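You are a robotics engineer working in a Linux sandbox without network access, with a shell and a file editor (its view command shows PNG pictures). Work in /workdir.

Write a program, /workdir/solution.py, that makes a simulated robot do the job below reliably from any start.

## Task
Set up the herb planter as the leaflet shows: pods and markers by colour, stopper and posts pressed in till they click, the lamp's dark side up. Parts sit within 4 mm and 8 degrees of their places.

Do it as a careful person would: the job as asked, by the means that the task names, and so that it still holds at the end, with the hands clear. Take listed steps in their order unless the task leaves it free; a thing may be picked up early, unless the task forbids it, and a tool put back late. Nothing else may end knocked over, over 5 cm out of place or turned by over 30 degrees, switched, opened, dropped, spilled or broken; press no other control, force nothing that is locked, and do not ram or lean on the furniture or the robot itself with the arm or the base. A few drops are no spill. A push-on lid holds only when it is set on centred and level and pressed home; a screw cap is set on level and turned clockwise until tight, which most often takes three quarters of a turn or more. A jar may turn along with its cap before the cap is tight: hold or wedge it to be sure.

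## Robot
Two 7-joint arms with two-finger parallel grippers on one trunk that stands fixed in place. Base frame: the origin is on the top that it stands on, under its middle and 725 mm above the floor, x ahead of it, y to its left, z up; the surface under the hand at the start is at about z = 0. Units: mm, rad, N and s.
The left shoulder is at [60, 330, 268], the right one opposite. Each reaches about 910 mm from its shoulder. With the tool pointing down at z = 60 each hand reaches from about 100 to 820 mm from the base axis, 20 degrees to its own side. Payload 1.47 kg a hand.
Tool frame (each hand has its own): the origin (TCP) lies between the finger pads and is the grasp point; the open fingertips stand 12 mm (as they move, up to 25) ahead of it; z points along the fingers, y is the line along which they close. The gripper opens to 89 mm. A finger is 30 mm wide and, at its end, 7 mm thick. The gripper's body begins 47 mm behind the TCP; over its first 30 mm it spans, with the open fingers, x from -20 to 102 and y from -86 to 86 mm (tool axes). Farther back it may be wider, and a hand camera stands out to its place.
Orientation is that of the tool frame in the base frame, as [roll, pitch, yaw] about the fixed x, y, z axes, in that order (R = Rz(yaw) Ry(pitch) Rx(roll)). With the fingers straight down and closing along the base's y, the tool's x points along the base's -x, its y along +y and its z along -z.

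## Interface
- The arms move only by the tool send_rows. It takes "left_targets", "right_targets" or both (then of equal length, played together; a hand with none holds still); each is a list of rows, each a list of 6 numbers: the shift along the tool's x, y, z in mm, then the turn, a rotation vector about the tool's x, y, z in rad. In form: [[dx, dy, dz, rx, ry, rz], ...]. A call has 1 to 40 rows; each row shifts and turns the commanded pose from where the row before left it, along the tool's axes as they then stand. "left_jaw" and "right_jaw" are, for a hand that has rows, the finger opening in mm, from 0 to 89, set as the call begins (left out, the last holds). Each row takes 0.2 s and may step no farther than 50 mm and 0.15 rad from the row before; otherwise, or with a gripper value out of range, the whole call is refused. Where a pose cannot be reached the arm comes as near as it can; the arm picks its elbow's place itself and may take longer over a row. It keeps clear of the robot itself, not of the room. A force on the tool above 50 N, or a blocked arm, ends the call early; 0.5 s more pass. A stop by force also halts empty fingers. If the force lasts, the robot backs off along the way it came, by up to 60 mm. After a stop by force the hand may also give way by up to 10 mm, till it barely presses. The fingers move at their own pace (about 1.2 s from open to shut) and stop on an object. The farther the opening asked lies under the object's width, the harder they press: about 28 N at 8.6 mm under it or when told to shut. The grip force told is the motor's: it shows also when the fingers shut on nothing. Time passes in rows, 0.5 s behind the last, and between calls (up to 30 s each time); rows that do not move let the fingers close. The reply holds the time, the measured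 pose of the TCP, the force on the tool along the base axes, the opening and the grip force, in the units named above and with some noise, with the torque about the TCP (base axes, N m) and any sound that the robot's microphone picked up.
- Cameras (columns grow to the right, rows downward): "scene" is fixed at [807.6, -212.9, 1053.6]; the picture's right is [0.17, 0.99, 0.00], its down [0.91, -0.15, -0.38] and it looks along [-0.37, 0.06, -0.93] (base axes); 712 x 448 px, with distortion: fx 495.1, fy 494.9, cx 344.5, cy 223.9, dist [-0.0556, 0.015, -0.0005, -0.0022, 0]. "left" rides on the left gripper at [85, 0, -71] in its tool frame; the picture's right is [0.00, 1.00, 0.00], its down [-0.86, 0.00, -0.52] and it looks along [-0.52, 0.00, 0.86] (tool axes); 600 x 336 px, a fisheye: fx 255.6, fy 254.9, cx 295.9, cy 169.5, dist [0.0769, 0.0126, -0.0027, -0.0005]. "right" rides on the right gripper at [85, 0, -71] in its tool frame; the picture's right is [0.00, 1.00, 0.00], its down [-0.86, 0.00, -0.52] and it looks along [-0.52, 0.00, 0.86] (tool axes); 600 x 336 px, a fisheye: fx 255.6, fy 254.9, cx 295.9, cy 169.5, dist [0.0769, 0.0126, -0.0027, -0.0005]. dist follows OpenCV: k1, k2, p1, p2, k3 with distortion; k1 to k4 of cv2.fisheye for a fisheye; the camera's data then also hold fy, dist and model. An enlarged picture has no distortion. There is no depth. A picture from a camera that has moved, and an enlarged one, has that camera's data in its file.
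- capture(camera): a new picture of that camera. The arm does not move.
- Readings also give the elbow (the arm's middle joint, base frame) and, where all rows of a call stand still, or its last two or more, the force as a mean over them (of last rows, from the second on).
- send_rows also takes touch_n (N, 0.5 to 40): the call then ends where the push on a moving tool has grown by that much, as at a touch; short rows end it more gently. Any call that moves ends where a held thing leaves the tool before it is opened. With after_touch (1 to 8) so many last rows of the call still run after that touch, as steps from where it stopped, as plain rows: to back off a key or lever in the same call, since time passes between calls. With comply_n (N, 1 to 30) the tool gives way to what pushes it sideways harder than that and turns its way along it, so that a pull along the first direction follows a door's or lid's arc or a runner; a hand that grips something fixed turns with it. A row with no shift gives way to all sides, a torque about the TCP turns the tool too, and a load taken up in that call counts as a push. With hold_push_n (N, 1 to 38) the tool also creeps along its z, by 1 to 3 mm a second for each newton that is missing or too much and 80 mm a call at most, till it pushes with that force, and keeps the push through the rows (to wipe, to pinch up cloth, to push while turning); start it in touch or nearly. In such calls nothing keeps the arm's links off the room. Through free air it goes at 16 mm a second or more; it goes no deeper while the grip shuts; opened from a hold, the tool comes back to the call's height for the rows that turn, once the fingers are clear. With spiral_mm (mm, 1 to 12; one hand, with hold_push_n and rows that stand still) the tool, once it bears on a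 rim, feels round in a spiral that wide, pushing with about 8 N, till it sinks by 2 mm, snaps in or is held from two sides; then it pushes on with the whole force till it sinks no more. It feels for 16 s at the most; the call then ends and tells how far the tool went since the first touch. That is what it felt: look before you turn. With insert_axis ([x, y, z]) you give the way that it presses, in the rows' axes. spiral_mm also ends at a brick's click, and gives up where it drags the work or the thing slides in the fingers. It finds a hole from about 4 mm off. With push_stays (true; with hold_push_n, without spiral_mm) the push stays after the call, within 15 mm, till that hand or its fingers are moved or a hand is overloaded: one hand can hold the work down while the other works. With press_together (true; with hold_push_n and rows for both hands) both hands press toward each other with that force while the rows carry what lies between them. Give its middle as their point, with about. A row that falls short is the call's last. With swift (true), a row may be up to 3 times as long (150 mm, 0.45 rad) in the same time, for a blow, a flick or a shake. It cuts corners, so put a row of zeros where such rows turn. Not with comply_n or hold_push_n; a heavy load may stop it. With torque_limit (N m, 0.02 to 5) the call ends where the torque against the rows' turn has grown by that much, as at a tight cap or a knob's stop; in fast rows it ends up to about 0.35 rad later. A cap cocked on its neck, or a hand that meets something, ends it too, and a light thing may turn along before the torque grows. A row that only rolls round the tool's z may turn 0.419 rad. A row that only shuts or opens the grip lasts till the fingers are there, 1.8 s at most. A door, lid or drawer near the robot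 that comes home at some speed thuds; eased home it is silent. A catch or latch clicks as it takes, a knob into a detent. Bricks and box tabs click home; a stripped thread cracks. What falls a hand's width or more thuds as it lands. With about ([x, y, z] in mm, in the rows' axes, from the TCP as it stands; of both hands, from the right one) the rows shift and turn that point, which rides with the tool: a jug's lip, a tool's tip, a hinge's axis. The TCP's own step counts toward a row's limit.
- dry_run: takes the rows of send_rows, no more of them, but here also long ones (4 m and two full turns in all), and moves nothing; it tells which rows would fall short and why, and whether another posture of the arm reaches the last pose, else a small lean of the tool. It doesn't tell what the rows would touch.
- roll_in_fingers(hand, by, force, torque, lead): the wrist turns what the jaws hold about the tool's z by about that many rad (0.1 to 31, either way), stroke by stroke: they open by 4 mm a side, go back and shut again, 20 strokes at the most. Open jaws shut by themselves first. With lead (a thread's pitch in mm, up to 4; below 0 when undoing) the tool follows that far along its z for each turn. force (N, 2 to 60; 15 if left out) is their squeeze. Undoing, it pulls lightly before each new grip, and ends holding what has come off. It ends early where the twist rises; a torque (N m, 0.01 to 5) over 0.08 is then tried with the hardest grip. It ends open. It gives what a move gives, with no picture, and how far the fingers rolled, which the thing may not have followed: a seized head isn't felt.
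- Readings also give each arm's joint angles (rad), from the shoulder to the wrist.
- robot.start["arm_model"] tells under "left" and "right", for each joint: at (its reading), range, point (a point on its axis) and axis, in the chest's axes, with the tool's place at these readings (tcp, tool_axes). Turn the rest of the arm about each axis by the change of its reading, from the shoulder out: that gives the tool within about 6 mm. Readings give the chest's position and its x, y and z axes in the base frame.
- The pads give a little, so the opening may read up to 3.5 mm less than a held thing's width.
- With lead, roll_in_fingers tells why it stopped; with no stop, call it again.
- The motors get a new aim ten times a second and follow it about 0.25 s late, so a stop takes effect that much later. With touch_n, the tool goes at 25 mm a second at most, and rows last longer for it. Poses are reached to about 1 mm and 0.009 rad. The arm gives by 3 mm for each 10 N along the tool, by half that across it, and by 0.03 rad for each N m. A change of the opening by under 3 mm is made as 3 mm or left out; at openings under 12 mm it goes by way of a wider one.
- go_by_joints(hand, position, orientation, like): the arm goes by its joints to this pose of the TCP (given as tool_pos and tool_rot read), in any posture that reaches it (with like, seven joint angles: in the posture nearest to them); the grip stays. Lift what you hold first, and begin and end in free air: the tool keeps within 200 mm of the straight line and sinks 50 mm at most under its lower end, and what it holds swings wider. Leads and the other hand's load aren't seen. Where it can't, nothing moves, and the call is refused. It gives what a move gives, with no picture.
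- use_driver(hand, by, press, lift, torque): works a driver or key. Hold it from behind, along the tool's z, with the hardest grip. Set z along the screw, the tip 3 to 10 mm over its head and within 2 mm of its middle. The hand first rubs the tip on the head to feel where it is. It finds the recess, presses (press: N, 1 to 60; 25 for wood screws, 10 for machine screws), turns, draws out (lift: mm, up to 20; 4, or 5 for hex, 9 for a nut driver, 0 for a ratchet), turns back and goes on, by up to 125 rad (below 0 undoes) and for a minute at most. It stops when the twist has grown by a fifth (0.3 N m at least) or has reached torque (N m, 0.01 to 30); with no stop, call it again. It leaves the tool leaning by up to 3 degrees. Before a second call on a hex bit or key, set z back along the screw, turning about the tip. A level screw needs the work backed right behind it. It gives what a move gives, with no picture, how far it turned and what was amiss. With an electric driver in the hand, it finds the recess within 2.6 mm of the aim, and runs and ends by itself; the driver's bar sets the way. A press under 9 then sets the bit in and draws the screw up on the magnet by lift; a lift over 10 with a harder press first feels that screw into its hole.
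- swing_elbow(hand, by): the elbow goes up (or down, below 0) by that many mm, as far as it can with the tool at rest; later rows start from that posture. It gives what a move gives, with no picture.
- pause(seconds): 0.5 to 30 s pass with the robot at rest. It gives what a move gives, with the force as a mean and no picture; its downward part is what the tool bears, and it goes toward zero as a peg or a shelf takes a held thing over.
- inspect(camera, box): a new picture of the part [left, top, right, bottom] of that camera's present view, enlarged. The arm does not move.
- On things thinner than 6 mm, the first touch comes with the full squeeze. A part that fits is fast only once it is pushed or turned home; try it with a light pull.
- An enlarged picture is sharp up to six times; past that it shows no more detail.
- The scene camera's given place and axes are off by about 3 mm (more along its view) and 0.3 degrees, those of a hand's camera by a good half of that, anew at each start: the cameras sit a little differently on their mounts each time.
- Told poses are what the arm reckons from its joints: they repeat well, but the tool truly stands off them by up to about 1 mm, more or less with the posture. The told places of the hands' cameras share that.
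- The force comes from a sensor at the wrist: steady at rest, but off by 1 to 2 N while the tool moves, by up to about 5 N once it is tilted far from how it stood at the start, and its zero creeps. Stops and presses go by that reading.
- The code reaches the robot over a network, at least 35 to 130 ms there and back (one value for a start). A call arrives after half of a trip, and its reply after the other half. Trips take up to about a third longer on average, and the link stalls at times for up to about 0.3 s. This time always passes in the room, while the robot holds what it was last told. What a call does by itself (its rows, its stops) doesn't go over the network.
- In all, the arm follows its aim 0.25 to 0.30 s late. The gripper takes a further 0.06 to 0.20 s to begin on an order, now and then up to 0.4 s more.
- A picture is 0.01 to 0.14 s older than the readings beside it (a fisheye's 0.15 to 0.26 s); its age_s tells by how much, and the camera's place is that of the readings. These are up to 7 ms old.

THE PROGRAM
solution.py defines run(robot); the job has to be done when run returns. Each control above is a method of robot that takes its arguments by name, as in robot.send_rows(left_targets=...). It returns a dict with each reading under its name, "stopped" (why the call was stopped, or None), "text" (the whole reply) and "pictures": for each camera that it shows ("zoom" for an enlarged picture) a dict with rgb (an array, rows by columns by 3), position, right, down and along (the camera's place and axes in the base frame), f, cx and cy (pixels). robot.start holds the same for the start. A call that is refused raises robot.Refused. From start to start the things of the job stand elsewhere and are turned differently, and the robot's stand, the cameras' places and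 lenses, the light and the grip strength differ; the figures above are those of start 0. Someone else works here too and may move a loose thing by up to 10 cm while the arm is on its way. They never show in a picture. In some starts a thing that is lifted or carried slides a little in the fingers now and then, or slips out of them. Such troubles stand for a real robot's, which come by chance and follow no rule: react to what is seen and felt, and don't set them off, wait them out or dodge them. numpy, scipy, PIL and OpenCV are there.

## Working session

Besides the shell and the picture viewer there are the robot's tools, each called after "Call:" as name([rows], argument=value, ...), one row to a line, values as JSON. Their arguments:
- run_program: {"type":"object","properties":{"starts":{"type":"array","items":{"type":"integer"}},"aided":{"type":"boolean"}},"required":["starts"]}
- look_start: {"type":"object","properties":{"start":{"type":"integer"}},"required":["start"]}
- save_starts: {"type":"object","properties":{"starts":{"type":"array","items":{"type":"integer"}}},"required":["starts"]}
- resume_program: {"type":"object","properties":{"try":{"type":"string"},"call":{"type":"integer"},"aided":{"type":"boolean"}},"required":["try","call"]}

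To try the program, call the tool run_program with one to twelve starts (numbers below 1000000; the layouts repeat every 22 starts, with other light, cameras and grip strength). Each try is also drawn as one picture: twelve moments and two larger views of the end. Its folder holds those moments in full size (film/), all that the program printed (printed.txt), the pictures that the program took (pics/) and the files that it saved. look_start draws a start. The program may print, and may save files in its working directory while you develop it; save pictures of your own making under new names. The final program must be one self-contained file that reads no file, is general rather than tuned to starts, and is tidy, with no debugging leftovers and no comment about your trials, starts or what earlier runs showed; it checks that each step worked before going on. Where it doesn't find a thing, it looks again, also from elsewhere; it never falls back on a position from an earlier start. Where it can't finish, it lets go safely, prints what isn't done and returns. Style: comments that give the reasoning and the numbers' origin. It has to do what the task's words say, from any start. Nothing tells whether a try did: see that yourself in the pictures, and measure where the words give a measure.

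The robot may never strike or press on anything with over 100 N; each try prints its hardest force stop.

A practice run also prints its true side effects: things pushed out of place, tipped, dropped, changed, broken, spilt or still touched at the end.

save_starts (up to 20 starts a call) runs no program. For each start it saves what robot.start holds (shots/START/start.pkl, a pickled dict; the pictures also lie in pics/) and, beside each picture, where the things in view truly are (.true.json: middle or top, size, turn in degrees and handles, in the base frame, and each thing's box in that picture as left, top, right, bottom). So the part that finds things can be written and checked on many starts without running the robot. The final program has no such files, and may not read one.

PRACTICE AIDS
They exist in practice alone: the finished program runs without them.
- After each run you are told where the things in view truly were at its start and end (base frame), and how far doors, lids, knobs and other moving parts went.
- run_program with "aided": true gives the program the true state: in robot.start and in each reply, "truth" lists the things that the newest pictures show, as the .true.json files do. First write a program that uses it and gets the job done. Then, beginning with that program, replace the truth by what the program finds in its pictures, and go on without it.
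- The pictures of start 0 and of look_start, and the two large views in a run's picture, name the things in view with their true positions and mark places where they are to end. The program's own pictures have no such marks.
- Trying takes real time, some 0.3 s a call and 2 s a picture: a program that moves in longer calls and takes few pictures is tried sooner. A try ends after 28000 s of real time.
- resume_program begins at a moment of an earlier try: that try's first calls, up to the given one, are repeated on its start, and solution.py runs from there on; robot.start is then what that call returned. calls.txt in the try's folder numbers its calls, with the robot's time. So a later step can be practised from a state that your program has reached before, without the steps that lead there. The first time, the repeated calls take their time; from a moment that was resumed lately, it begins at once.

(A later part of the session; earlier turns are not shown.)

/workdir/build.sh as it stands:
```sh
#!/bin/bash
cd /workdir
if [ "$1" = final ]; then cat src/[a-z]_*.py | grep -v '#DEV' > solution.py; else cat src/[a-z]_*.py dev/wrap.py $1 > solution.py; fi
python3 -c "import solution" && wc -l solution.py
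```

```bash
cd /workdir && ./build.sh && cat dev/wrap.py && cat tmp/st.py
```

```text
1861 solution.py


# ---- development wrapper
import pickle, time, traceback, os
np.set_printoptions(precision=2, suppress=True, linewidth=200)
class Spy:
    def __init__(s, robot):
        s.r, s.start, s.n, s.t = robot, robot.start, 0, 0.0; s.Refused = robot.Refused
        s.truth = list(robot.start.get('truth') or []); s.f = open('calls.log', 'w'); s.fresh = []
    def __getattr__(s, name):
        def call(**kw):
            r = getattr(s.r, name)(**kw); s.n += 1; s.t = r.get('time_s', s.t)
            for p in (r.get('pictures') or {}).values(): p['n'] = s.n
            k = {a: (len(b) if 'targets' in a else np.round(b, 2).tolist() if isinstance(b, list) else b) for a, b in kw.items()}
            if name == 'go_by_joints' and np.abs(np.subtract(r[kw['hand'] + '_joint angles'], kw['like'])).max() > .2: log('POSTURE', np.array(kw['like']), np.array(r[kw['hand'] + '_joint angles']))
            odd = [l for l in r['text'].split('\n') if l and not l.startswith(('left_', 'right_', 'chest', 'time_s', 'left joints', 'right joints', 'truth', 'stops so far'))]
            print(s.n, s.t, name, k, '|'.join(odd)[:600] if name != 'inspect' else '', file=s.f, flush=True)
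            odd = [l for l in odd if 'by as much as was asked' not in l]
            if name in ('send_rows', 'pause', 'go_by_joints') and odd and VERBOSE(odd): log('   >>', '|'.join(odd)[:400])
            if r.get('truth'): s.update(r['truth'])
            return r
        return call
    def update(s, new):
        s.fresh = new; old = list(s.truth); rest = []
        for t in new:
            c = [o for o in old if o['name'] == t['name'] and norm(np.subtract(o['centre'], t['centre'])) < 2.5]
            if c: old.remove(c[0])
            else: rest.append(t)
        for t in rest:
            c = sorted([o for o in old if o['name'] == t['name']], key=lambda o: norm(np.subtract(o['centre'], t['centre'])))
            if c:
                s.truth.remove(c[0])
                if CUR[0] is None or shape_of(t['name']).name != CUR[0]: log('   TRUTH MOVED', t['name'], c[0]['centre'], '->', t['centre'], t['tilt'])
            s.truth.append(t)
CUR = [None]
def VERBOSE(odd): return True
def shape_of(n):
    w = n.split()
    if 'pod' in w: return PODS[w[0]]
    if 'marker' in w: return MARKERS[w[0]]
    return dict(planter=PLANTER, basket=BASKET, dome=DOME, lamp=LAMP, stopper=STOPPER, post=POST)[w[-1]]
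def vs_truth(th):
    c = [t for t in SPY.fresh if shape_of(t['name']) is th.kind]
    if not c: return 'T?'
    t = min(c, key=lambda t: norm(th.middle - t['centre']))
    y = '' if th.kind.is_round else f" dyaw {np.degrees(wrap(heading(th.pose[:, 0]) - np.radians(t['yaw']))):.1f}"
    return f"T{(th.middle - t['centre']).round(1)} tilt {np.degrees(th.tilt):.0f}/{t['tilt']}{y}"
def report(job):
    out = []; left = list(job.world.parts)
    for t in SPY.truth:
        if t['name'] == 'herb planter': continue
        p = min([p for p in left if p.kind is shape_of(t['name'])], key=lambda p: norm(p.middle - t['centre']), default=None)
        if p is None or norm(p.middle - t['centre']) > 25: out.append(f"MISSED {t['name']} {t['centre']}"); continue
        left.remove(p); e = norm(p.middle - t['centre'])
        if e > 4 or abs(np.degrees(p.tilt) - t['tilt']) > 5: out.append(f"{p.kind.name} e{e:.0f} tilt {np.degrees(p.tilt):.0f}/{t['tilt']}")
    return '; '.join(out + [f"{p.kind.name} {p.middle.round()} t{p.tilt:.1f}" for p in left if SPY.truth or p.tilt > .02] + [f'missing {k.name}' for k in KIT if job.world.missing(k)])
def dump(t): return (t.shape.name, t.shape is not t.kind, t.pose)
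def log(*a, views=None):
    if a[0] == '=====': CUR[0] = a[1]
    f = lambda x: f's{x.share:.2f}/{x.samples}' if isinstance(x, Fit) else f'{x:.2f}' if isinstance(x, float) else str(x)
    print(f'{SPY.n} {SPY.t:.0f}s', ' '.join(' '.join(map(f, a)).split()), file=LOG, flush=True)
    if views:
        W = JOB[0].world
        pickle.dump(dict(tag=a[0], views=[(v.n, v.camera, vars(v.robot_solids)) for v in views], fits=[dump(x) for x in a if isinstance(x, Thing)],
            things=[dump(t) for t in [W.planter, W.board, W.leaflet] + W.parts], table=W.table_outline, holders=vars(W.empty_holders), truth=SPY.fresh,
            arms=[(x.side, x.tool, x.load_pose if x.load else None, x.joints, x.opening) for x in JOB[0].arms]), LOOKS); LOOKS.flush()
_vi = View.__init__
def _v(self, picture, *a): _vi(self, picture, *a); self.n = picture.get('n', 0)
View.__init__ = _v
_ji = Job.__init__; JOB = [None]
def _j(self, *a): JOB[0] = self; _ji(self, *a)
Job.__init__ = _j
_run = run
def run(robot):
    global SPY, LOG, LOOKS
    SPY = Spy(robot); LOG = open('log.txt', 'w'); LOOKS = open('looks.pkl', 'wb'); t0 = time.time(); c0 = time.process_time()
    try: _run(SPY)
    except Exception: log('CRASH', traceback.format_exc())
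    log('END real', time.time() - t0, 'cpu', time.process_time() - c0)
import sys,re,glob,collections
D=collections.defaultdict(list)
for f in sorted(glob.glob(f'runs/{sys.argv[1]}*/log.txt')):
    k=None
    for l in open(f):
        w=l.split()
        if w[2]=='=====': k=w[-1]
        elif w[2]=='down': D[k,'down'].append(f'{float(w[4])-float(w[3]):.0f}')
        elif w[2]=='spiral': D[k,'down'][-1]+='s'
        elif w[2]=='press': D[k,'down'][-1]+='p'
        elif w[2] in('check','last','load','measure','planter'): D[k,w[2]].append(float(re.search(r' s(\d\.\d+)',l)[1]))
for k in dict.fromkeys(k for k,_ in D):
    print(k,' '.join(D[k,'down']),'|',' '.join(f'{t} {min(D[k,t]):.2f}/{sorted(D[k,t])[len(D[k,t])//2]:.2f}' for t in('measure','last','load','planter','check') if D[k,t]))
```

Call:
run_program(starts=[2,3,6,7,9,13,17,18], aided=true)

```text
start 2: the program ran to its end; ended at 791 s after 569 calls; force stops 0; side effects: none; picture: runs/014_start2/film.png
truly, at the start (base frame, mm): herb planter middle [540.0, -54.0, 42.0], turned 88.0 degrees; seed basket middle [548.0, -344.0, 34.0], turned -154.0 degrees; green seed pod middle [464.0, -287.0, 36.0], turned 88.0 degrees; seedling dome middle [600.0, 170.0, 31.0], turned -84.0 degrees; green herb marker middle [415.0, 250.0, 52.0], turned 88.0 degrees; seed basket middle [462.0, -442.0, 22.0], turned -8.0 degrees; purple seed pod middle [492.0, 135.0, 36.0], turned -16.0 degrees; seedling dome middle [625.0, 279.0, 31.0], turned -134.0 degrees; purple herb marker middle [538.0, 247.0, 52.0], turned 88.0 degrees; seed basket middle [306.0, -320.0, 21.0], turned -85.0 degrees; red seed pod middle [559.0, -240.0, 36.0], turned -114.0 degrees; seedling dome middle [631.0, -53.0,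 31.0], turned -24.0 degrees; red herb marker middle [476.0, 248.0, 52.0], turned 88.0 degrees; grow lamp middle [420.0, -50.0, 59.0], turned 88.0 degrees; filler stopper middle [442.0, 199.0, 22.0], turned 88.0 degrees; lamp post middle [386.0, -229.0, 79.0], turned 88.0 degrees
truly, at the end (base frame, mm): herb planter middle [540.0, -53.0, 42.0], turned 88.0 degrees; seed basket middle [551.0, -124.0, 62.0], turned -134.0 degrees; green seed pod middle [552.0, -124.0, 68.0], turned 166.0 degrees; seedling dome middle [554.0, 17.0, 91.0], turned -140.0 degrees; green herb marker middle [510.0, -88.0, 80.0], turned 88.0 degrees; seed basket middle [554.0, -53.0, 62.0], turned 43.0 degrees; purple seed pod middle [554.0, -53.0, 68.0], turned -92.0 degrees; seedling dome middle [553.0, -54.0, 91.0], turned 176.0 degrees; purple herb marker middle [511.0, -18.0, 80.0], turned 88.0 degrees; seed basket middle [555.0, 16.0, 62.0], turned -156.0 degrees; red seed pod middle [555.0, 16.0, 68.0], turned -175.0 degrees; seedling dome middle [551.0, -124.0, 91.0], turned 12.0 degrees; red herb marker middle [514.0, 53.0, 80.0], turned 88.0 degrees; grow lamp middle [518.0, -52.0, 167.0], turned 88.0 degrees; filler stopper middle [559.0, -182.0, 74.0], turned 152.0 degrees; lamp post middle [515.0, -187.0, 107.0], turned 61.0 degrees
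Setback: the green pod is not between the fingers.
The planter is set up.

start 3: the program ran to its end; ended at 606 s after 525 calls; force stops 0; side effects: none; picture: runs/014_start3/film.png
truly, at the start (base frame, mm): herb planter middle [501.0, -34.0, 42.0], turned 92.0 degrees; seed basket middle [405.0, -424.0, 22.0], turned 168.0 degrees; green seed pod middle [459.0, -266.0, 36.0], turned 89.0 degrees; seedling dome middle [343.0, -70.0, 28.0], turned -13.0 degrees; green herb marker middle [406.0, 270.0, 52.0], turned 89.0 degrees; seed basket middle [484.0, -428.0, 22.0], turned -20.0 degrees; purple seed pod middle [446.0, 166.0, 36.0], turned 61.0 degrees; seedling dome middle [541.0, 189.0, 31.0], turned -23.0 degrees; purple herb marker middle [530.0, 268.0, 52.0], turned 89.0 degrees; seed basket middle [349.0, -284.0, 34.0], turned 68.0 degrees; red seed pod middle [619.0, -201.0, 36.0], turned 42.0 degrees; seedling dome middle [629.0, 25.0, 31.0], turned 153.0 degrees; red herb marker middle [468.0, 269.0, 52.0], turned 89.0 degrees; grow lamp middle [414.0, -30.0, 59.0], turned 89.0 degrees; filler stopper middle [434.0, 220.0, 22.0], turned 89.0 degrees; lamp post middle [380.0, -209.0, 79.0], turned 89.0 degrees
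truly, at the end (base frame, mm): herb planter middle [501.0, -34.0, 42.0], turned 92.0 degrees; seed basket middle [515.0, -103.0, 62.0], turned -144.0 degrees; green seed pod middle [515.0, -103.0, 68.0], turned 92.0 degrees; seedling dome middle [509.0, 34.0, 91.0], turned -117.0 degrees; green herb marker middle [473.0, -71.0, 80.0], turned 92.0 degrees; seed basket middle [514.0, -33.0, 62.0], turned 16.0 degrees; purple seed pod middle [515.0, -33.0, 68.0], turned -87.0 degrees; seedling dome middle [513.0, -34.0, 91.0], turned -45.0 degrees; purple herb marker middle [470.0, 0.0, 80.0], turned 92.0 degrees; seed basket middle [510.0, 35.0, 62.0], turned 88.0 degrees; red seed pod middle [510.0, 36.0, 68.0], turned 97.0 degrees; seedling dome middle [515.0, -103.0, 91.0], turned 161.0 degrees; red herb marker middle [467.0, 70.0, 80.0], turned 92.0 degrees; grow lamp middle [414.0, -30.0, 59.0], turned 89.0 degrees; filler stopper middle [527.0, -161.0, 74.0], turned 147.0 degrees; lamp post middle [475.0, 99.0, 107.0], turned 99.0 degrees
Setback: no way to take the lamp to its place.
Setback: no way to take the lamp to its place.
Setback: no way to take the lamp to its place.
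Setback: no way to take the lamp to its place.
Setback: no way to take the lamp to its place.
Setback: no way to take the lamp to its place.
Setback: no way to take the lamp to its place.
Not done: lamp.

start 6: the program ran to its end; ended at 747 s after 544 calls; force stops 0; side effects: none; picture: runs/014_start6/film.png
truly, at the start (base frame, mm): herb planter middle [552.0, -156.0, 42.0], turned 135.0 degrees; seed basket middle [779.0, -313.0, 34.0], turned -91.0 degrees; green seed pod middle [668.0, -371.0, 36.0], turned 135.0 degrees; seedling dome middle [511.0, 20.0, 31.0], turned -61.0 degrees; green herb marker middle [245.0, -38.0, 52.0], turned 135.0 degrees; seed basket middle [815.0, -412.0, 22.0], turned 166.0 degrees; purple seed pod middle [352.0, -27.0, 36.0], turned 87.0 degrees; seedling dome middle [453.0, 111.0, 31.0], turned -17.0 degrees; purple herb marker middle [332.0, 49.0, 52.0], turned 135.0 degrees; seed basket middle [439.0, -292.0, 34.0], turned -142.0 degrees; red seed pod middle [686.0, -304.0, 36.0], turned 135.0 degrees; seedling dome middle [658.0, -101.0, 31.0], turned 137.0 degrees; red herb marker middle [288.0, 6.0, 52.0], turned 135.0 degrees; grow lamp middle [467.0, -240.0, 59.0], turned 135.0 degrees; filler stopper middle [301.0, -53.0, 22.0], turned 135.0 degrees; lamp post middle [573.0, -389.0, 79.0], turned 135.0 degrees
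truly, at the end (base frame, mm): herb planter middle [552.0, -156.0, 42.0], turned 135.0 degrees; seed basket middle [559.0, -148.0, 62.0], turned -30.0 degrees; green seed pod middle [610.0, -195.0, 68.0], turned 124.0 degrees; seedling dome middle [610.0, -196.0, 91.0], turned -95.0 degrees; green herb marker middle [554.0, -201.0, 80.0], turned -45.0 degrees; seed basket middle [511.0, -97.0, 62.0], turned -140.0 degrees; purple seed pod middle [559.0, -147.0, 68.0], turned 104.0 degrees; seedling dome middle [510.0, -98.0, 91.0], turned -25.0 degrees; purple herb marker middle [506.0, -153.0, 80.0], turned -45.0 degrees; seed basket middle [610.0, -196.0, 62.0], turned -168.0 degrees; red seed pod middle [512.0, -97.0, 68.0], turned 176.0 degrees; seedling dome middle [558.0, -148.0, 91.0], turned 106.0 degrees; red herb marker middle [456.0, -103.0, 80.0], turned -45.0 degrees; grow lamp middle [537.0, -171.0, 167.0], turned 135.0 degrees; filler stopper middle [658.0, -230.0, 74.0], turned -172.0 degrees; lamp post middle [441.0, -77.0, 107.0], turned -109.0 degrees
Setback: the purple pod is not between the fingers.
The planter is set up.

start 7: the program ran to its end; ended at 697 s after 533 calls; force stops 0; side effects: none; picture: runs/014_start7/film.png
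truly, at the start (base frame, mm): herb planter middle [533.0, -32.0, 42.0], turned 90.0 degrees; seed basket middle [572.0, -349.0, 34.0], turned -68.0 degrees; green seed pod middle [452.0, -262.0, 36.0], turned 46.0 degrees; seedling dome middle [650.0, -18.0, 31.0], turned -129.0 degrees; green herb marker middle [396.0, 267.0, 52.0], turned 90.0 degrees; seed basket middle [427.0, -435.0, 22.0], turned 111.0 degrees; purple seed pod middle [461.0, 168.0, 36.0], turned 90.0 degrees; seedling dome middle [539.0, 166.0, 31.0], turned -17.0 degrees; purple herb marker middle [520.0, 268.0, 52.0], turned 90.0 degrees; seed basket middle [389.0, -268.0, 34.0], turned 90.0 degrees; red seed pod middle [583.0, -218.0, 36.0], turned -62.0 degrees; seedling dome middle [662.0, 68.0, 28.0], turned -162.0 degrees; red herb marker middle [458.0, 267.0, 52.0], turned 90.0 degrees; grow lamp middle [413.0, -33.0, 59.0], turned 90.0 degrees; filler stopper middle [426.0, 217.0, 22.0], turned 90.0 degrees; lamp post middle [384.0, -213.0, 79.0], turned 90.0 degrees
truly, at the end (base frame, mm): herb planter middle [533.0, -32.0, 42.0], turned 90.0 degrees; seed basket middle [546.0, -102.0, 62.0], turned -46.0 degrees; green seed pod middle [546.0, -103.0, 68.0], turned 57.0 degrees; seedling dome middle [545.0, -103.0, 91.0], turned -110.0 degrees; green herb marker middle [502.0, -67.0, 80.0], turned 90.0 degrees; seed basket middle [546.0, -31.0, 62.0], turned 158.0 degrees; purple seed pod middle [546.0, -30.0, 68.0], turned 107.0 degrees; seedling dome middle [545.0, -31.0, 91.0], turned -2.0 degrees; purple herb marker middle [502.0, 4.0, 80.0], turned 90.0 degrees; seed basket middle [545.0, 39.0, 62.0], turned 81.0 degrees; red seed pod middle [546.0, 38.0, 68.0], turned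 17.0 degrees; seedling dome middle [545.0, 40.0, 91.0], turned 150.0 degrees; red herb marker middle [502.0, 72.0, 80.0], turned 90.0 degrees; grow lamp middle [510.0, -31.0, 167.0], turned 90.0 degrees; filler stopper middle [555.0, -160.0, 74.0], turned -36.0 degrees; lamp post middle [512.0, -166.0, 107.0], turned 104.0 degrees
Setback: the right hand was stopped on its way.
The planter is set up.

start 9: the program ran to its end; ended at 908 s after 698 calls; force stops 0; side effects: none; picture: runs/014_start9/film.png
truly, at the start (base frame, mm): herb planter middle [552.0, -156.0, 42.0], turned 135.0 degrees; seed basket middle [676.0, -563.0, 22.0], turned 147.0 degrees; green seed pod middle [668.0, -371.0, 36.0], turned 135.0 degrees; seedling dome middle [589.0, -8.0, 27.0], turned -147.0 degrees; green herb marker middle [245.0, -38.0, 52.0], turned 135.0 degrees; seed basket middle [768.0, -366.0, 34.0], turned -158.0 degrees; purple seed pod middle [361.0, -64.0, 36.0], turned 135.0 degrees; seedling dome middle [649.0, -65.0, 27.0], turned -57.0 degrees; purple herb marker middle [332.0, 49.0, 52.0], turned 135.0 degrees; seed basket middle [377.0, -301.0, 22.0], turned 135.0 degrees; red seed pod middle [704.0, -332.0, 36.0], turned 121.0 degrees; seedling dome middle [409.0, 100.0, 31.0], turned 174.0 degrees; red herb marker middle [288.0, 6.0, 52.0], turned 135.0 degrees; grow lamp middle [467.0, -240.0, 59.0], turned 135.0 degrees; filler stopper middle [301.0, -53.0, 22.0], turned 135.0 degrees; lamp post middle [573.0, -389.0, 79.0], turned 135.0 degrees
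truly, at the end (base frame, mm): herb planter middle [552.0, -155.0, 42.0], turned 135.0 degrees; seed basket middle [610.0, -196.0, 62.0], turned 153.0 degrees; green seed pod middle [611.0, -196.0, 68.0], turned 140.0 degrees; seedling dome middle [560.0, -147.0, 91.0], turned -166.0 degrees; green herb marker middle [555.0, -202.0, 80.0], turned -45.0 degrees; seed basket middle [560.0, -147.0, 62.0], turned -129.0 degrees; purple seed pod middle [561.0, -146.0, 68.0], turned 140.0 degrees; seedling dome middle [511.0, -97.0, 91.0], turned -103.0 degrees; purple herb marker middle [506.0, -152.0, 80.0], turned -45.0 degrees; seed basket middle [511.0, -97.0, 62.0], turned -45.0 degrees; red seed pod middle [511.0, -96.0, 68.0], turned 131.0 degrees; seedling dome middle [610.0, -196.0, 91.0], turned 130.0 degrees; red herb marker middle [457.0, -104.0, 80.0], turned -45.0 degrees; grow lamp middle [536.0, -171.0, 167.0], turned 135.0 degrees; filler stopper middle [658.0, -231.0, 74.0], turned -167.0 degrees; lamp post middle [442.0, -76.0, 107.0], turned -176.0 degrees
Setback: the basket is not between the fingers.
Setback: it found no way there; nothing moved.
Setback: the post has not clicked.
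Setback: the post has not clicked.
Setback: the post has not clicked.
The planter is set up.

start 13: the program ran to its end; ended at 713 s after 521 calls; force stops 0; side effects: none; picture: runs/014_start13/film.png
truly, at the start (base frame, mm): herb planter middle [538.0, 225.0, 42.0], turned 178.0 degrees; seed basket middle [850.0, 175.0, 34.0], turned 67.0 degrees; green seed pod middle [752.0, 170.0, 36.0], turned 175.0 degrees; seedling dome middle [583.0, 326.0, 31.0], turned -160.0 degrees; green herb marker middle [235.0, 99.0, 52.0], turned 178.0 degrees; seed basket middle [869.0, 82.0, 34.0], turned -74.0 degrees; purple seed pod middle [336.0, 161.0, 36.0], turned 178.0 degrees; seedling dome middle [444.0, 365.0, 26.0], turned 178.0 degrees; purple herb marker middle [238.0, 223.0, 52.0], turned 178.0 degrees; seed basket middle [803.0, 81.0, 34.0], turned -82.0 degrees; red seed pod middle [728.0, 272.0, 36.0], turned 22.0 degrees; seedling dome middle [369.0, 339.0, 31.0], turned -125.0 degrees; red herb marker middle [236.0, 161.0, 52.0], turned 178.0 degrees; grow lamp middle [535.0, 105.0, 59.0], turned 178.0 degrees; filler stopper middle [285.0, 127.0, 22.0], turned 178.0 degrees; lamp post middle [714.0, 71.0, 79.0], turned 178.0 degrees
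truly, at the end (base frame, mm): herb planter middle [538.0, 225.0, 42.0], turned 178.0 degrees; seed basket middle [609.0, 235.0, 62.0], turned 67.0 degrees; green seed pod middle [609.0, 234.0, 68.0], turned 175.0 degrees; seedling dome middle [609.0, 236.0, 91.0], turned 127.0 degrees; green herb marker middle [572.0, 194.0, 80.0], turned -2.0 degrees; seed basket middle [539.0, 237.0, 62.0], turned -63.0 degrees; purple seed pod middle [539.0, 236.0, 68.0], turned -126.0 degrees; seedling dome middle [468.0, 239.0, 91.0], turned 88.0 degrees; purple herb marker middle [503.0, 196.0, 80.0], turned 179.0 degrees; seed basket middle [469.0, 239.0, 62.0], turned 15.0 degrees; red seed pod middle [470.0, 239.0, 68.0], turned 5.0 degrees; seedling dome middle [539.0, 237.0, 91.0], turned -130.0 degrees; red herb marker middle [432.0, 198.0, 80.0], turned 179.0 degrees; grow lamp middle [538.0, 203.0, 167.0], turned 179.0 degrees; filler stopper middle [667.0, 244.0, 74.0], turned -58.0 degrees; lamp post middle [404.0, 207.0, 107.0], turned -135.0 degrees
Setback: it found no way there; nothing moved.
The planter is set up.

start 17: the program ran to its end; ended at 1022 s after 725 calls; force stops 0; side effects: none; picture: runs/014_start17/film.png
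truly, at the start (base frame, mm): herb planter middle [530.0, 0.0, 42.0], turned 90.0 degrees; seed basket middle [496.0, -361.0, 27.0], turned -14.0 degrees; green seed pod middle [460.0, -235.0, 36.0], turned 90.0 degrees; seedling dome middle [371.0, -45.0, 31.0], turned -89.0 degrees; green herb marker middle [396.0, 300.0, 52.0], turned 90.0 degrees; seed basket middle [326.0, -307.0, 22.0], turned -104.0 degrees; purple seed pod middle [460.0, 200.0, 36.0], turned 90.0 degrees; seedling dome middle [624.0, 283.0, 31.0], turned -77.0 degrees; purple herb marker middle [520.0, 300.0, 52.0], turned 90.0 degrees; seed basket middle [301.0, -100.0, 22.0], turned 80.0 degrees; red seed pod middle [563.0, -224.0, 36.0], turned 128.0 degrees; seedling dome middle [660.0, 127.0, 28.0], turned -48.0 degrees; red herb marker middle [458.0, 300.0, 52.0], turned 90.0 degrees; grow lamp middle [410.0, 0.0, 59.0], turned 90.0 degrees; filler stopper middle [425.0, 250.0, 22.0], turned 90.0 degrees; lamp post middle [380.0, -180.0, 79.0], turned 90.0 degrees
truly, at the end (base frame, mm): herb planter middle [530.0, 0.0, 42.0], turned 90.0 degrees; seed basket middle [542.0, 0.0, 62.0], turned 103.0 degrees; green seed pod middle [460.0, -235.0, 36.0], turned 90.0 degrees; seedling dome middle [371.0, -45.0, 31.0], turned -89.0 degrees; green herb marker middle [396.0, 300.0, 52.0], turned 90.0 degrees; seed basket middle [543.0, -69.0, 62.0], turned -85.0 degrees; purple seed pod middle [460.0, 200.0, 36.0], turned 90.0 degrees; seedling dome middle [624.0, 283.0, 31.0], turned -77.0 degrees; purple herb marker middle [520.0, 300.0, 52.0], turned 90.0 degrees; seed basket middle [324.0, -125.0, 21.0], turned 93.0 degrees; red seed pod middle [563.0, -224.0, 36.0], turned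 128.0 degrees; seedling dome middle [660.0, 127.0, 28.0], turned -48.0 degrees; red herb marker middle [458.0, 300.0, 52.0], turned 90.0 degrees; grow lamp middle [410.0, 0.0, 59.0], turned 90.0 degrees; filler stopper middle [425.0, 250.0, 22.0], turned 90.0 degrees; lamp post middle [380.0, -180.0, 79.0], turned 90.0 degrees
Setback: no basket is to be found.
Setback: no basket is to be found.
Setback: the basket is no longer where it was.
Setback: the basket is no longer where it was.
Setback: no basket is to be found.
Setback: no basket is to be found.
Setback: no basket is to be found.
Not done: basket, green pod, purple pod, red pod, dome, dome, dome, green marker, purple marker, red marker, stopper, post, post, lamp.

start 18: the program ran to its end; ended at 790 s after 592 calls; force stops 0; side effects: none; picture: runs/014_start18/film.png
truly, at the start (base frame, mm): herb planter middle [540.0, 236.0, 42.0], turned 178.0 degrees; seed basket middle [832.0, 177.0, 34.0], turned -14.0 degrees; green seed pod middle [772.0, 156.0, 36.0], turned 178.0 degrees; seedling dome middle [479.0, 63.0, 31.0], turned -91.0 degrees; green herb marker middle [235.0, 114.0, 52.0], turned 178.0 degrees; seed basket middle [908.0, 228.0, 22.0], turned -26.0 degrees; purple seed pod middle [355.0, 153.0, 36.0], turned 75.0 degrees; seedling dome middle [217.0, 334.0, 31.0], turned 17.0 degrees; purple herb marker middle [240.0, 238.0, 52.0], turned 178.0 degrees; seed basket middle [567.0, 3.0, 22.0], turned 1.0 degrees; red seed pod middle [759.0, 266.0, 36.0], turned -139.0 degrees; seedling dome middle [533.0, 352.0, 31.0], turned -24.0 degrees; red herb marker middle [237.0, 176.0, 52.0], turned 178.0 degrees; grow lamp middle [535.0, 116.0, 59.0], turned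 178.0 degrees; filler stopper middle [286.0, 141.0, 22.0], turned 178.0 degrees; lamp post middle [714.0, 78.0, 79.0], turned 178.0 degrees
truly, at the end (base frame, mm): herb planter middle [540.0, 236.0, 42.0], turned 178.0 degrees; seed basket middle [610.0, 245.0, 62.0], turned -17.0 degrees; green seed pod middle [610.0, 244.0, 68.0], turned 176.0 degrees; seedling dome middle [541.0, 248.0, 91.0], turned -27.0 degrees; green herb marker middle [574.0, 204.0, 80.0], turned -2.0 degrees; seed basket middle [541.0, 247.0, 62.0], turned -48.0 degrees; purple seed pod middle [541.0, 246.0, 68.0], turned 32.0 degrees; seedling dome middle [470.0, 250.0, 91.0], turned -100.0 degrees; purple herb marker middle [505.0, 207.0, 80.0], turned 178.0 degrees; seed basket middle [471.0, 251.0, 62.0], turned 135.0 degrees; red seed pod middle [471.0, 250.0, 68.0], turned -138.0 degrees; seedling dome middle [610.0, 245.0, 91.0], turned -54.0 degrees; red herb marker middle [435.0, 210.0, 80.0], turned 178.0 degrees; grow lamp middle [540.0, 213.0, 167.0], turned 178.0 degrees; filler stopper middle [669.0, 252.0, 74.0], turned -68.0 degrees; lamp post middle [405.0, 219.0, 107.0], turned 118.0 degrees
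Setback: it found no way there; nothing moved.
The planter is set up.
```

```bash
cd /workdir && python3 tmp/st.py 014; echo; tail -22 runs/014_start3/log.txt | cut -c1-220 | head -12; echo ---7; grep -n -B4 -A3 TROUBLE runs/014_start7/log.txt | cut -c1-300; echo ---9;  grep -n -B3 "TROUBLE it found" runs/014_start{9,13,18}/log.txt | cut -c1-250; echo; sed -n '/===== post/,$p' runs/014_start9/log.txt | cut -c1-200 | head -60
```

```text
basket 0 0 0 -0 -0 0 -0 1 1 -0 0 1 1 1 -1 -0 -0 0 -1 -0 -0 -0 0 0 -0 1 0 | measure 0.07/0.77 last 0.04/0.77 load 0.56/0.71 planter 0.87/0.94 check 0.84/0.87
pod -0 -0 -0 1 -1 -1 -0 -1 -0 1 -0 -0 0 -1 1 0 0 -0 -0 -1 -0 | measure 0.72/0.81 last 0.00/0.80 load 0.66/0.73 planter 0.89/0.94 check 0.79/0.87
dome -0 -0 -0 -0 -0 0 -1 -1 -1 -0 -0 12s -1 11s 0 -0 -0 -0 -1 -0 -1 | measure 0.60/0.69 last 0.62/0.71 load 0.77/0.91 planter 0.87/0.97 check 0.88/0.95
marker 0 0 0 0 -0 -0 3ss 0 0 -0 -0 -0 -0 -1 -0 0 -0 0 0 -0 -0 | measure 0.68/0.72 last 0.58/0.72 load 0.52/0.64 planter 0.97/0.99 check 0.63/0.86
stopper -0 1pp 0 1p 1p 1pp 5spp 0p 1p | measure 0.69/0.78 last 0.51/0.56 load 0.32/0.49 planter 0.86/0.95 check 0.59/0.64
post 1pp 1p 0pp 1p 1pp 3s 0pp 1p 30spp 1pp 30s 1pp 0p 1ppp | measure 0.55/0.66 last 0.56/0.65 load 0.52/0.82 planter 0.82/0.96 check 0.73/0.83
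lamp 0 -0 -0 -0 0 -1 | measure 0.98/0.99 last 0.99/0.99 load 0.90/0.93 planter 0.50/0.83 check 0.91/0.92

462 591s check s0.94/53 [ 0.1 -0.2 0.04] 0.00 T[ 0.2 -0.1 0.4] tilt 0/0
462 591s ===== lamp
462 591s TROUBLE no way to take the lamp to its place
475 597s again post [ 485. -169. 108.] t0.0
475 597s ===== lamp
475 597s TROUBLE no way to take the lamp to its place
485 597s again post [ 485. -169. 108.] t0.0
485 597s ===== lamp
485 597s TROUBLE no way to take the lamp to its place
495 597s again post [ 485. -169. 108.] t0.0
495 597s ===== lamp
495 597s TROUBLE no way to take the lamp to its place
---7
19-101 152s measure basket s0.85/110 moved [ 0.2 -0.59 -0. ] T[ 0.3 0.6 -0. ] tilt 0/0
20-105 157s last s0.77/110 [-0.13 0.11 0.09]
21-106 159s grip 44.00 27.70 [ 0.1 -0.1 0.4]
22-108 163s >> heard: thud|stopped in row 9 (right hand): the held thing left the tool; the commanded pose is now the measured one
23:108 163s TROUBLE the right hand was stopped on its way
24-122 169s again dome e1 tilt 38/26; post [387. 168. 79.] t0.0
25-122 169s ===== basket
26-130 182s measure basket s0.86/220 moved [ 0.34 -0.44 0. ] T[ 0.7 -0.2 0. ] tilt 0/0
---9
runs/014_start9/log.txt-41-164 236s measure basket s0.79/289 moved [ 0.11 -0.09 -0.3 ] T[ 0.7 -0.2 -0. ] tilt 89/90
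runs/014_start9/log.txt-42-168 241s last s0.82/110 [-0.4 -0.21 0.24]
runs/014_start9/log.txt-43-169 243s grip 42.70 28.40 [ 0.8 0.1 -0.2]
runs/014_start9/log.txt:44:173 249s TROUBLE it found no way there; nothing moved
--
runs/014_start13/log.txt-33-125 194s measure basket s0.84/110 moved [-0.2 0.06 -0. ] T[ 0.2 0.1 -0. ] tilt 0/0
runs/014_start13/log.txt-34-132 202s last s0.94/82 [-0.03 -0.1 -0.09]
runs/014_start13/log.txt-35-133 204s grip 43.50 28.30 [0.2 0.2 0.2]
runs/014_start13/log.txt:36:136 210s TROUBLE it found no way there; nothing moved
--
runs/014_start18/log.txt-21-97 149s measure basket s0.60/330 moved [-0.11 0.07 0. ] T[-0.5 0.1 0. ] tilt 0/0
runs/014_start18/log.txt-22-104 158s last s0.77/82 [-0.04 0.15 -0.08]
runs/014_start18/log.txt-23-105 160s grip 43.20 28.10 [-0.4 -1.1 -0.1]
runs/014_start18/log.txt:24:107 162s TROUBLE it found no way there; nothing moved

485 640s ===== post
485 640s plan right 0.05 [ 308.29 -117.07 126.99] [-0. 0. -1.] 34 direct
489 644s measure post s0.72/91 moved [-0.45 0.47 -0. ] T[-265.2 272.4 -0. ] tilt 0/0
494 650s last s0.68/91 [-0.15 -0.02 -0.19]
495 652s grip 16.10 27.30 [ 0.1 0. -0.3]
499 658s load s0.82/49 change 0.22 was T[ 59.9 123.6 85.6] tilt 0/0 now T[ 59.9 123.5 85.6] tilt 0/0
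500 658s planter s0.96/68 [-0.68 -0.45 0.07] T[-0. -0.2 0.7] tilt 0/0 dyaw 0.0
505 667s down 0.00 0.22 True [-0.4 -0.2 0.3] T[ 58.3 122.6 29.2] tilt 0/0
507 668s planter s0.96/56 [ 0.03 -0.32 -0.11] T[ 0. -0.5 0.6] tilt 0/0 dyaw 0.0
508 670s >> heard: snap
508 670s press 20 -0.82 [-6.6 0. 19.9] T[ 60.1 122.6 28. ] tilt 0/0
512 675s check s0.81/53 [ 0.18 -0.31 -0.12] 0.00 T[ 58.1 122.2 28.8] tilt 0/0
512 675s ===== post
512 675s plan right 0.05 [ 572.96 -388.66 126.99] [ 0. -0. -1.] 34 direct
517 679s measure post s0.66/91 moved [-0.05 -0.39 -0. ] T[-0.1 -0.1 -0. ] tilt 0/0
521 684s last s0.61/93 [-0.13 -0.14 -0.07]
522 686s grip 16.10 28.30 [-0.2 -0.4 -0.2]
526 692s load s0.79/49 change 0.44 was T[ 0.5 -0.4 0.5] tilt 0/0 now T[ 0.5 -0.6 0.5] tilt 0/0
527 692s planter s0.91/58 [0.22 0.98 0.25] T[0.2 0.4 0.8] tilt 0/0 dyaw 0.1
529 697s down 0.00 1.04 True [-0.5 0. 0.1] T[ 1.1 -0.2 0.5] tilt 0/0
531 698s planter s0.98/40 [-0.31 -0.33 0.01] T[-0.1 0.1 0.8] tilt 0/0 dyaw 0.1
532 700s press 20 0.34 [-4.3 -2.8 19.6] T[ 1.3 0.7 -0.2] tilt 1/2
533 702s press 37 -10.85 [-8. -3.1 34.6] T[ 3.3 2.6 -11.4] tilt 1/2
534 704s press 37 -10.94 [-9.2 -3.7 36.8] T[ 3.3 2.7 -11.5] tilt 1/2
538 711s POSTURE [ 0.59 -0.04 0. 2.07 0. 1.11 0.06] [ 0.25 -0.04 0.33 2.07 0.01 1.11 0.05]
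545 718s check s0.83/111 [ 0.18 -0.32 0.61] 0.00 T[ 0.4 0.2 -0.5] tilt 0/0
551 731s fingerpress 0.34 [-8.4 -7.9 37.7]
559 741s check s0.83/111 [0.16 0.06 0.26] 0.00 T[ 0.4 -0.8 -0.5] tilt 0/0
559 741s TROUBLE the post has not clicked
572 747s again post [ 631. -266. 108.] t0.0
572 747s ===== post
583 762s check s0.83/109 [0.23 0.12 0.52] 0.00 T[ 0.4 -0.8 -0.5] tilt 0/0
589 775s fingerpress 0.24 [-8.7 -7.7 37.4]
597 785s check s0.83/111 [0.5 0.15 0.69] 0.00 T[ 0.4 -0.8 -0.5] tilt 0/0
597 785s TROUBLE the post has not clicked
610 791s again post [ 631. -266. 108.] t0.0
610 791s ===== post
619 806s check s0.83/109 [ 0.07 -0.2 0.36] 0.00 T[ 0.4 -0.8 -0.5] tilt 0/0
623 817s fingerpress 0.24 [-8.8 -8.2 37.7]
631 827s check s0.82/109 [ 0.14 -0.35 0.45] 0.00 T[ 0.4 -0.8 -0.5] tilt 0/0
631 827s TROUBLE the post has not clicked
644 833s again post [ 631. -266. 108.] t0.0
644 833s ===== post
655 850s check s0.85/109 [ 0.42 -0.23 0.53] 0.00 T[ 0.4 -0.8 -0.5] tilt 0/0
661 863s >> heard: snap
661 863s fingerpress -0.36 [-11.6 -8.5 38.7]
669 873s check s0.83/105 [ 0.12 -0.7 -0.48] 0.00 T[-0.6 -0.8 0.5] tilt 0/0
669 873s ===== lamp
669 873s plan right 0.03 [ 466.78 -240.62 72.26] [-0. -0. -1.] 54 direct
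672 880s measure lamp s0.98/170 moved [0.01 0.6 0. ] T[-0.2 -0. -0.8] tilt 0/0 dyaw 0.0
678 886s last s0.99/118 [-0.18 -0.18 0.01]
679 888s grip 36.00 27.60 [-0.3 -0.5 -0.4]
683 892s load s0.92/107 change 0.16 was T[-0.5 0. -0.7] tilt 0/0 dyaw 0.0 now T[-0.4 0.2 -0.6] tilt 0/0 dyaw 0.0
684 892s planter s0.91/11 [0.06 0.06 0.01] T[-0. -0.8 0.8] tilt 0/0 dyaw -0.1
689 899s down 0.00 -0.58 True [-0.4 -0.8 0.2] T[ 0.1 0.2 -0.5] tilt 0/0 dyaw 0.0
691 900s planter s0.67/8 [0.01 0.01 0. ] T[-0.1 -0.9 0.8] tilt 0/0 dyaw -0.1
695 904s check s0.91/154 [-0.08 -0.64 0.04] 0.00 T[ 0.1 -0.4 0. ] tilt 0/0 dyaw 0.1
697 908s END real 1021.44 cpu 89.25
```

```bash
cd /workdir && cut -c1-260 runs/014_start17/log.txt | awk 'NR<75' | grep -v "sweep" | head -60; grep -c sweep runs/014_start17/log.txt; cat tmp/show.py
```

```text
10 13s TRUTH MOVED seed basket [301.0, -100.0, 22.0] -> [323.0, -118.0, 22.0] 90
25 33s calib left [-1.26 1.03 -0.88] [0.94 0.94 0.97] T[-0. 0.2 -0. ] tilt 0/0 dyaw 0.0
42 55s calib right [0.44 1.26 0.66] [0.98 0.95 0.93] T[-0.1 0.1 -0.1] tilt 0/0 dyaw 0.2
52 60s survey basket e6 tilt 22/21; dome e3 tilt 38/26; MISSED seed basket [323.0, -118.0, 22.0]; post [384. 199. 79.] t0.0; missing basket [0.14 1.77 0.76]
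66 100s TRUTH MOVED seed basket [323.0, -118.0, 22.0] -> [324.0, -125.0, 22.0] 90
69 105s POSTURE [1.19 0.02 0. 1.87 0. 1.25 1.19] [ 0.94 0.02 0.26 1.87 -0.01 1.26 1.2 ]
119 174s leaflet ['green', 'purple', 'red']
119 174s ===== basket
119 174s plan left 1.10 [ 326.29 -303.89 46.98] [ 0.08 -0.24 -0.97] 62 direct
122 180s measure basket s0.78/110 moved [-1.77 5.7 3.79] T[-0.3 5.5 3.8] tilt 21/0
131 191s measure basket s0.67/192 moved [ 0.86 -5.51 -3.79] T[0.5 0. 0. ] tilt 0/0
131 191s plan left 1.10 [ 325.06 -303.82 46.99] [ 0.11 -0.24 -0.97] 62 direct
137 202s measure basket s0.64/302 moved [-0.14 0.11 -0. ] T[0.4 0.1 0. ] tilt 0/0
144 209s last s0.62/110 [-0.48 0.23 -0.28]
145 210s grip 43.50 28.30 [-0.3 -0.1 0.1]
149 216s load s0.64/104 change 0.33 was T[-0.1 0. -0.2] tilt 0/0 now T[-0.3 0.1 -0.1] tilt 0/0
150 216s planter s0.90/115 [0.13 0.34 0.46] T[0. 0.4 0.4] tilt 0/0 dyaw -0.0
152 219s down 14.47 14.43 False [-0.1 0.1 0.3] T[-0.6 0. -0.2] tilt 0/0
154 221s planter s0.94/98 [ 0.63 -0.24 -0.14] T[0.7 0.2 0.2] tilt 0/0 dyaw -0.1
158 224s check s0.87/76 [ 0.36 -0.47 0.08] 0.00 T[-0.5 -0.8 0.3] tilt 0/0
158 224s ===== basket
169 240s measure basket s0.72/220 moved [-0.34 1.42 6.5 ] T[ 0. -0.4 1.2] tilt 22/21
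169 240s plan right 0.88 [ 495.09 -367.7 52.61] [ 0.07 0.13 -0.99] 62 direct
174 248s measure basket s0.72/330 moved [ 0.03 -0.06 -0.07] T[ 0. -0.5 1.1] tilt 21/21
180 254s last s0.59/110 [ 0. 0.42 -0.46]
181 256s grip 44.10 27.40 [-0.4 -0.4 0.8]
185 263s load s0.68/104 change 0.22 was T[-0.7 0.1 0.5] tilt 0/1 now T[-0.6 0.1 0.3] tilt 0/1
186 263s planter s0.92/166 [-0.66 -0.22 0.03] T[-0. -0. 0.3] tilt 0/0 dyaw 0.3
191 269s down 14.30 13.96 False [-0.7 -0.8 0. ] T[0.3 0.3 0.3] tilt 0/1
193 270s planter s0.92/150 [-0.23 0.08 -0.01] T[-0.2 0. 0.3] tilt 0/0 dyaw 0.3
197 274s check s0.88/76 [ 0.28 -0.02 -0.1 ] 0.00 T[-0.3 0.1 0.3] tilt 0/0
197 274s ===== basket
197 274s TROUBLE no basket is to be found
207 278s again dome e3 tilt 38/26; MISSED seed basket [324.0, -125.0, 22.0]; post [384. 199. 79.] t0.0; missing basket
233 322s POSTURE [ 0.32 -0.02 0.02 1.75 -0. 1.41 0.49] [ 0.65 -0.02 -0.29 1.75 -0.01 1.41 0.49]
283 401s POSTURE [ 1.19 0.02 0. 1.87 -0. 1.25 -0.38] [ 0.92 0.02 0.27 1.87 -0. 1.25 -0.38]
298 416s ===== basket
298 416s TROUBLE no basket is to be found
309 424s again dome e3 tilt 38/26; MISSED seed basket [324.0, -125.0, 22.0]; post [384. 199. 79.] t0.0; missing basket
335 469s POSTURE [ 0.33 -0.02 0.01 1.75 -0. 1.41 0.49] [ 0.66 -0.02 -0.3 1.75 -0.01 1.41 0.5 ]
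368 521s ===== basket
377 532s measure basket s0.07/53 moved [ 3.35 41.77 -0.21] T[ 12.2 -65.9 -28. ] tilt 91/0
78
# usage: show.py run_dir:n[:radius] ...   draws logged looks (first view n) around the fit
exec(open('/workdir/tmp/lib.py').read())
ims=[];cache={}
for a in sys.argv[3:]:
    d,n,*r=a.split(':'); d='runs/'+d.replace('_','_start'); L=cache.setdefault(d,looks(d)); n=int(n)
    l=max([l for l in L if max(v[0] for v in l.L['views'])<=n],key=lambda l:max(v[0] for v in l.L['views']))
    for v in l.views()[:2]:
        f=l.fits[:1]; rad=float(r[0]) if r else 50
        ims.append(draw(v,[(t.shape,t.pose) for t in f] if len(r)<2 else [],crop=(f[0].middle,rad) if f and rad else None))
mont(ims,int(sys.argv[1]),int(sys.argv[2]),'tmp/o.png')
```

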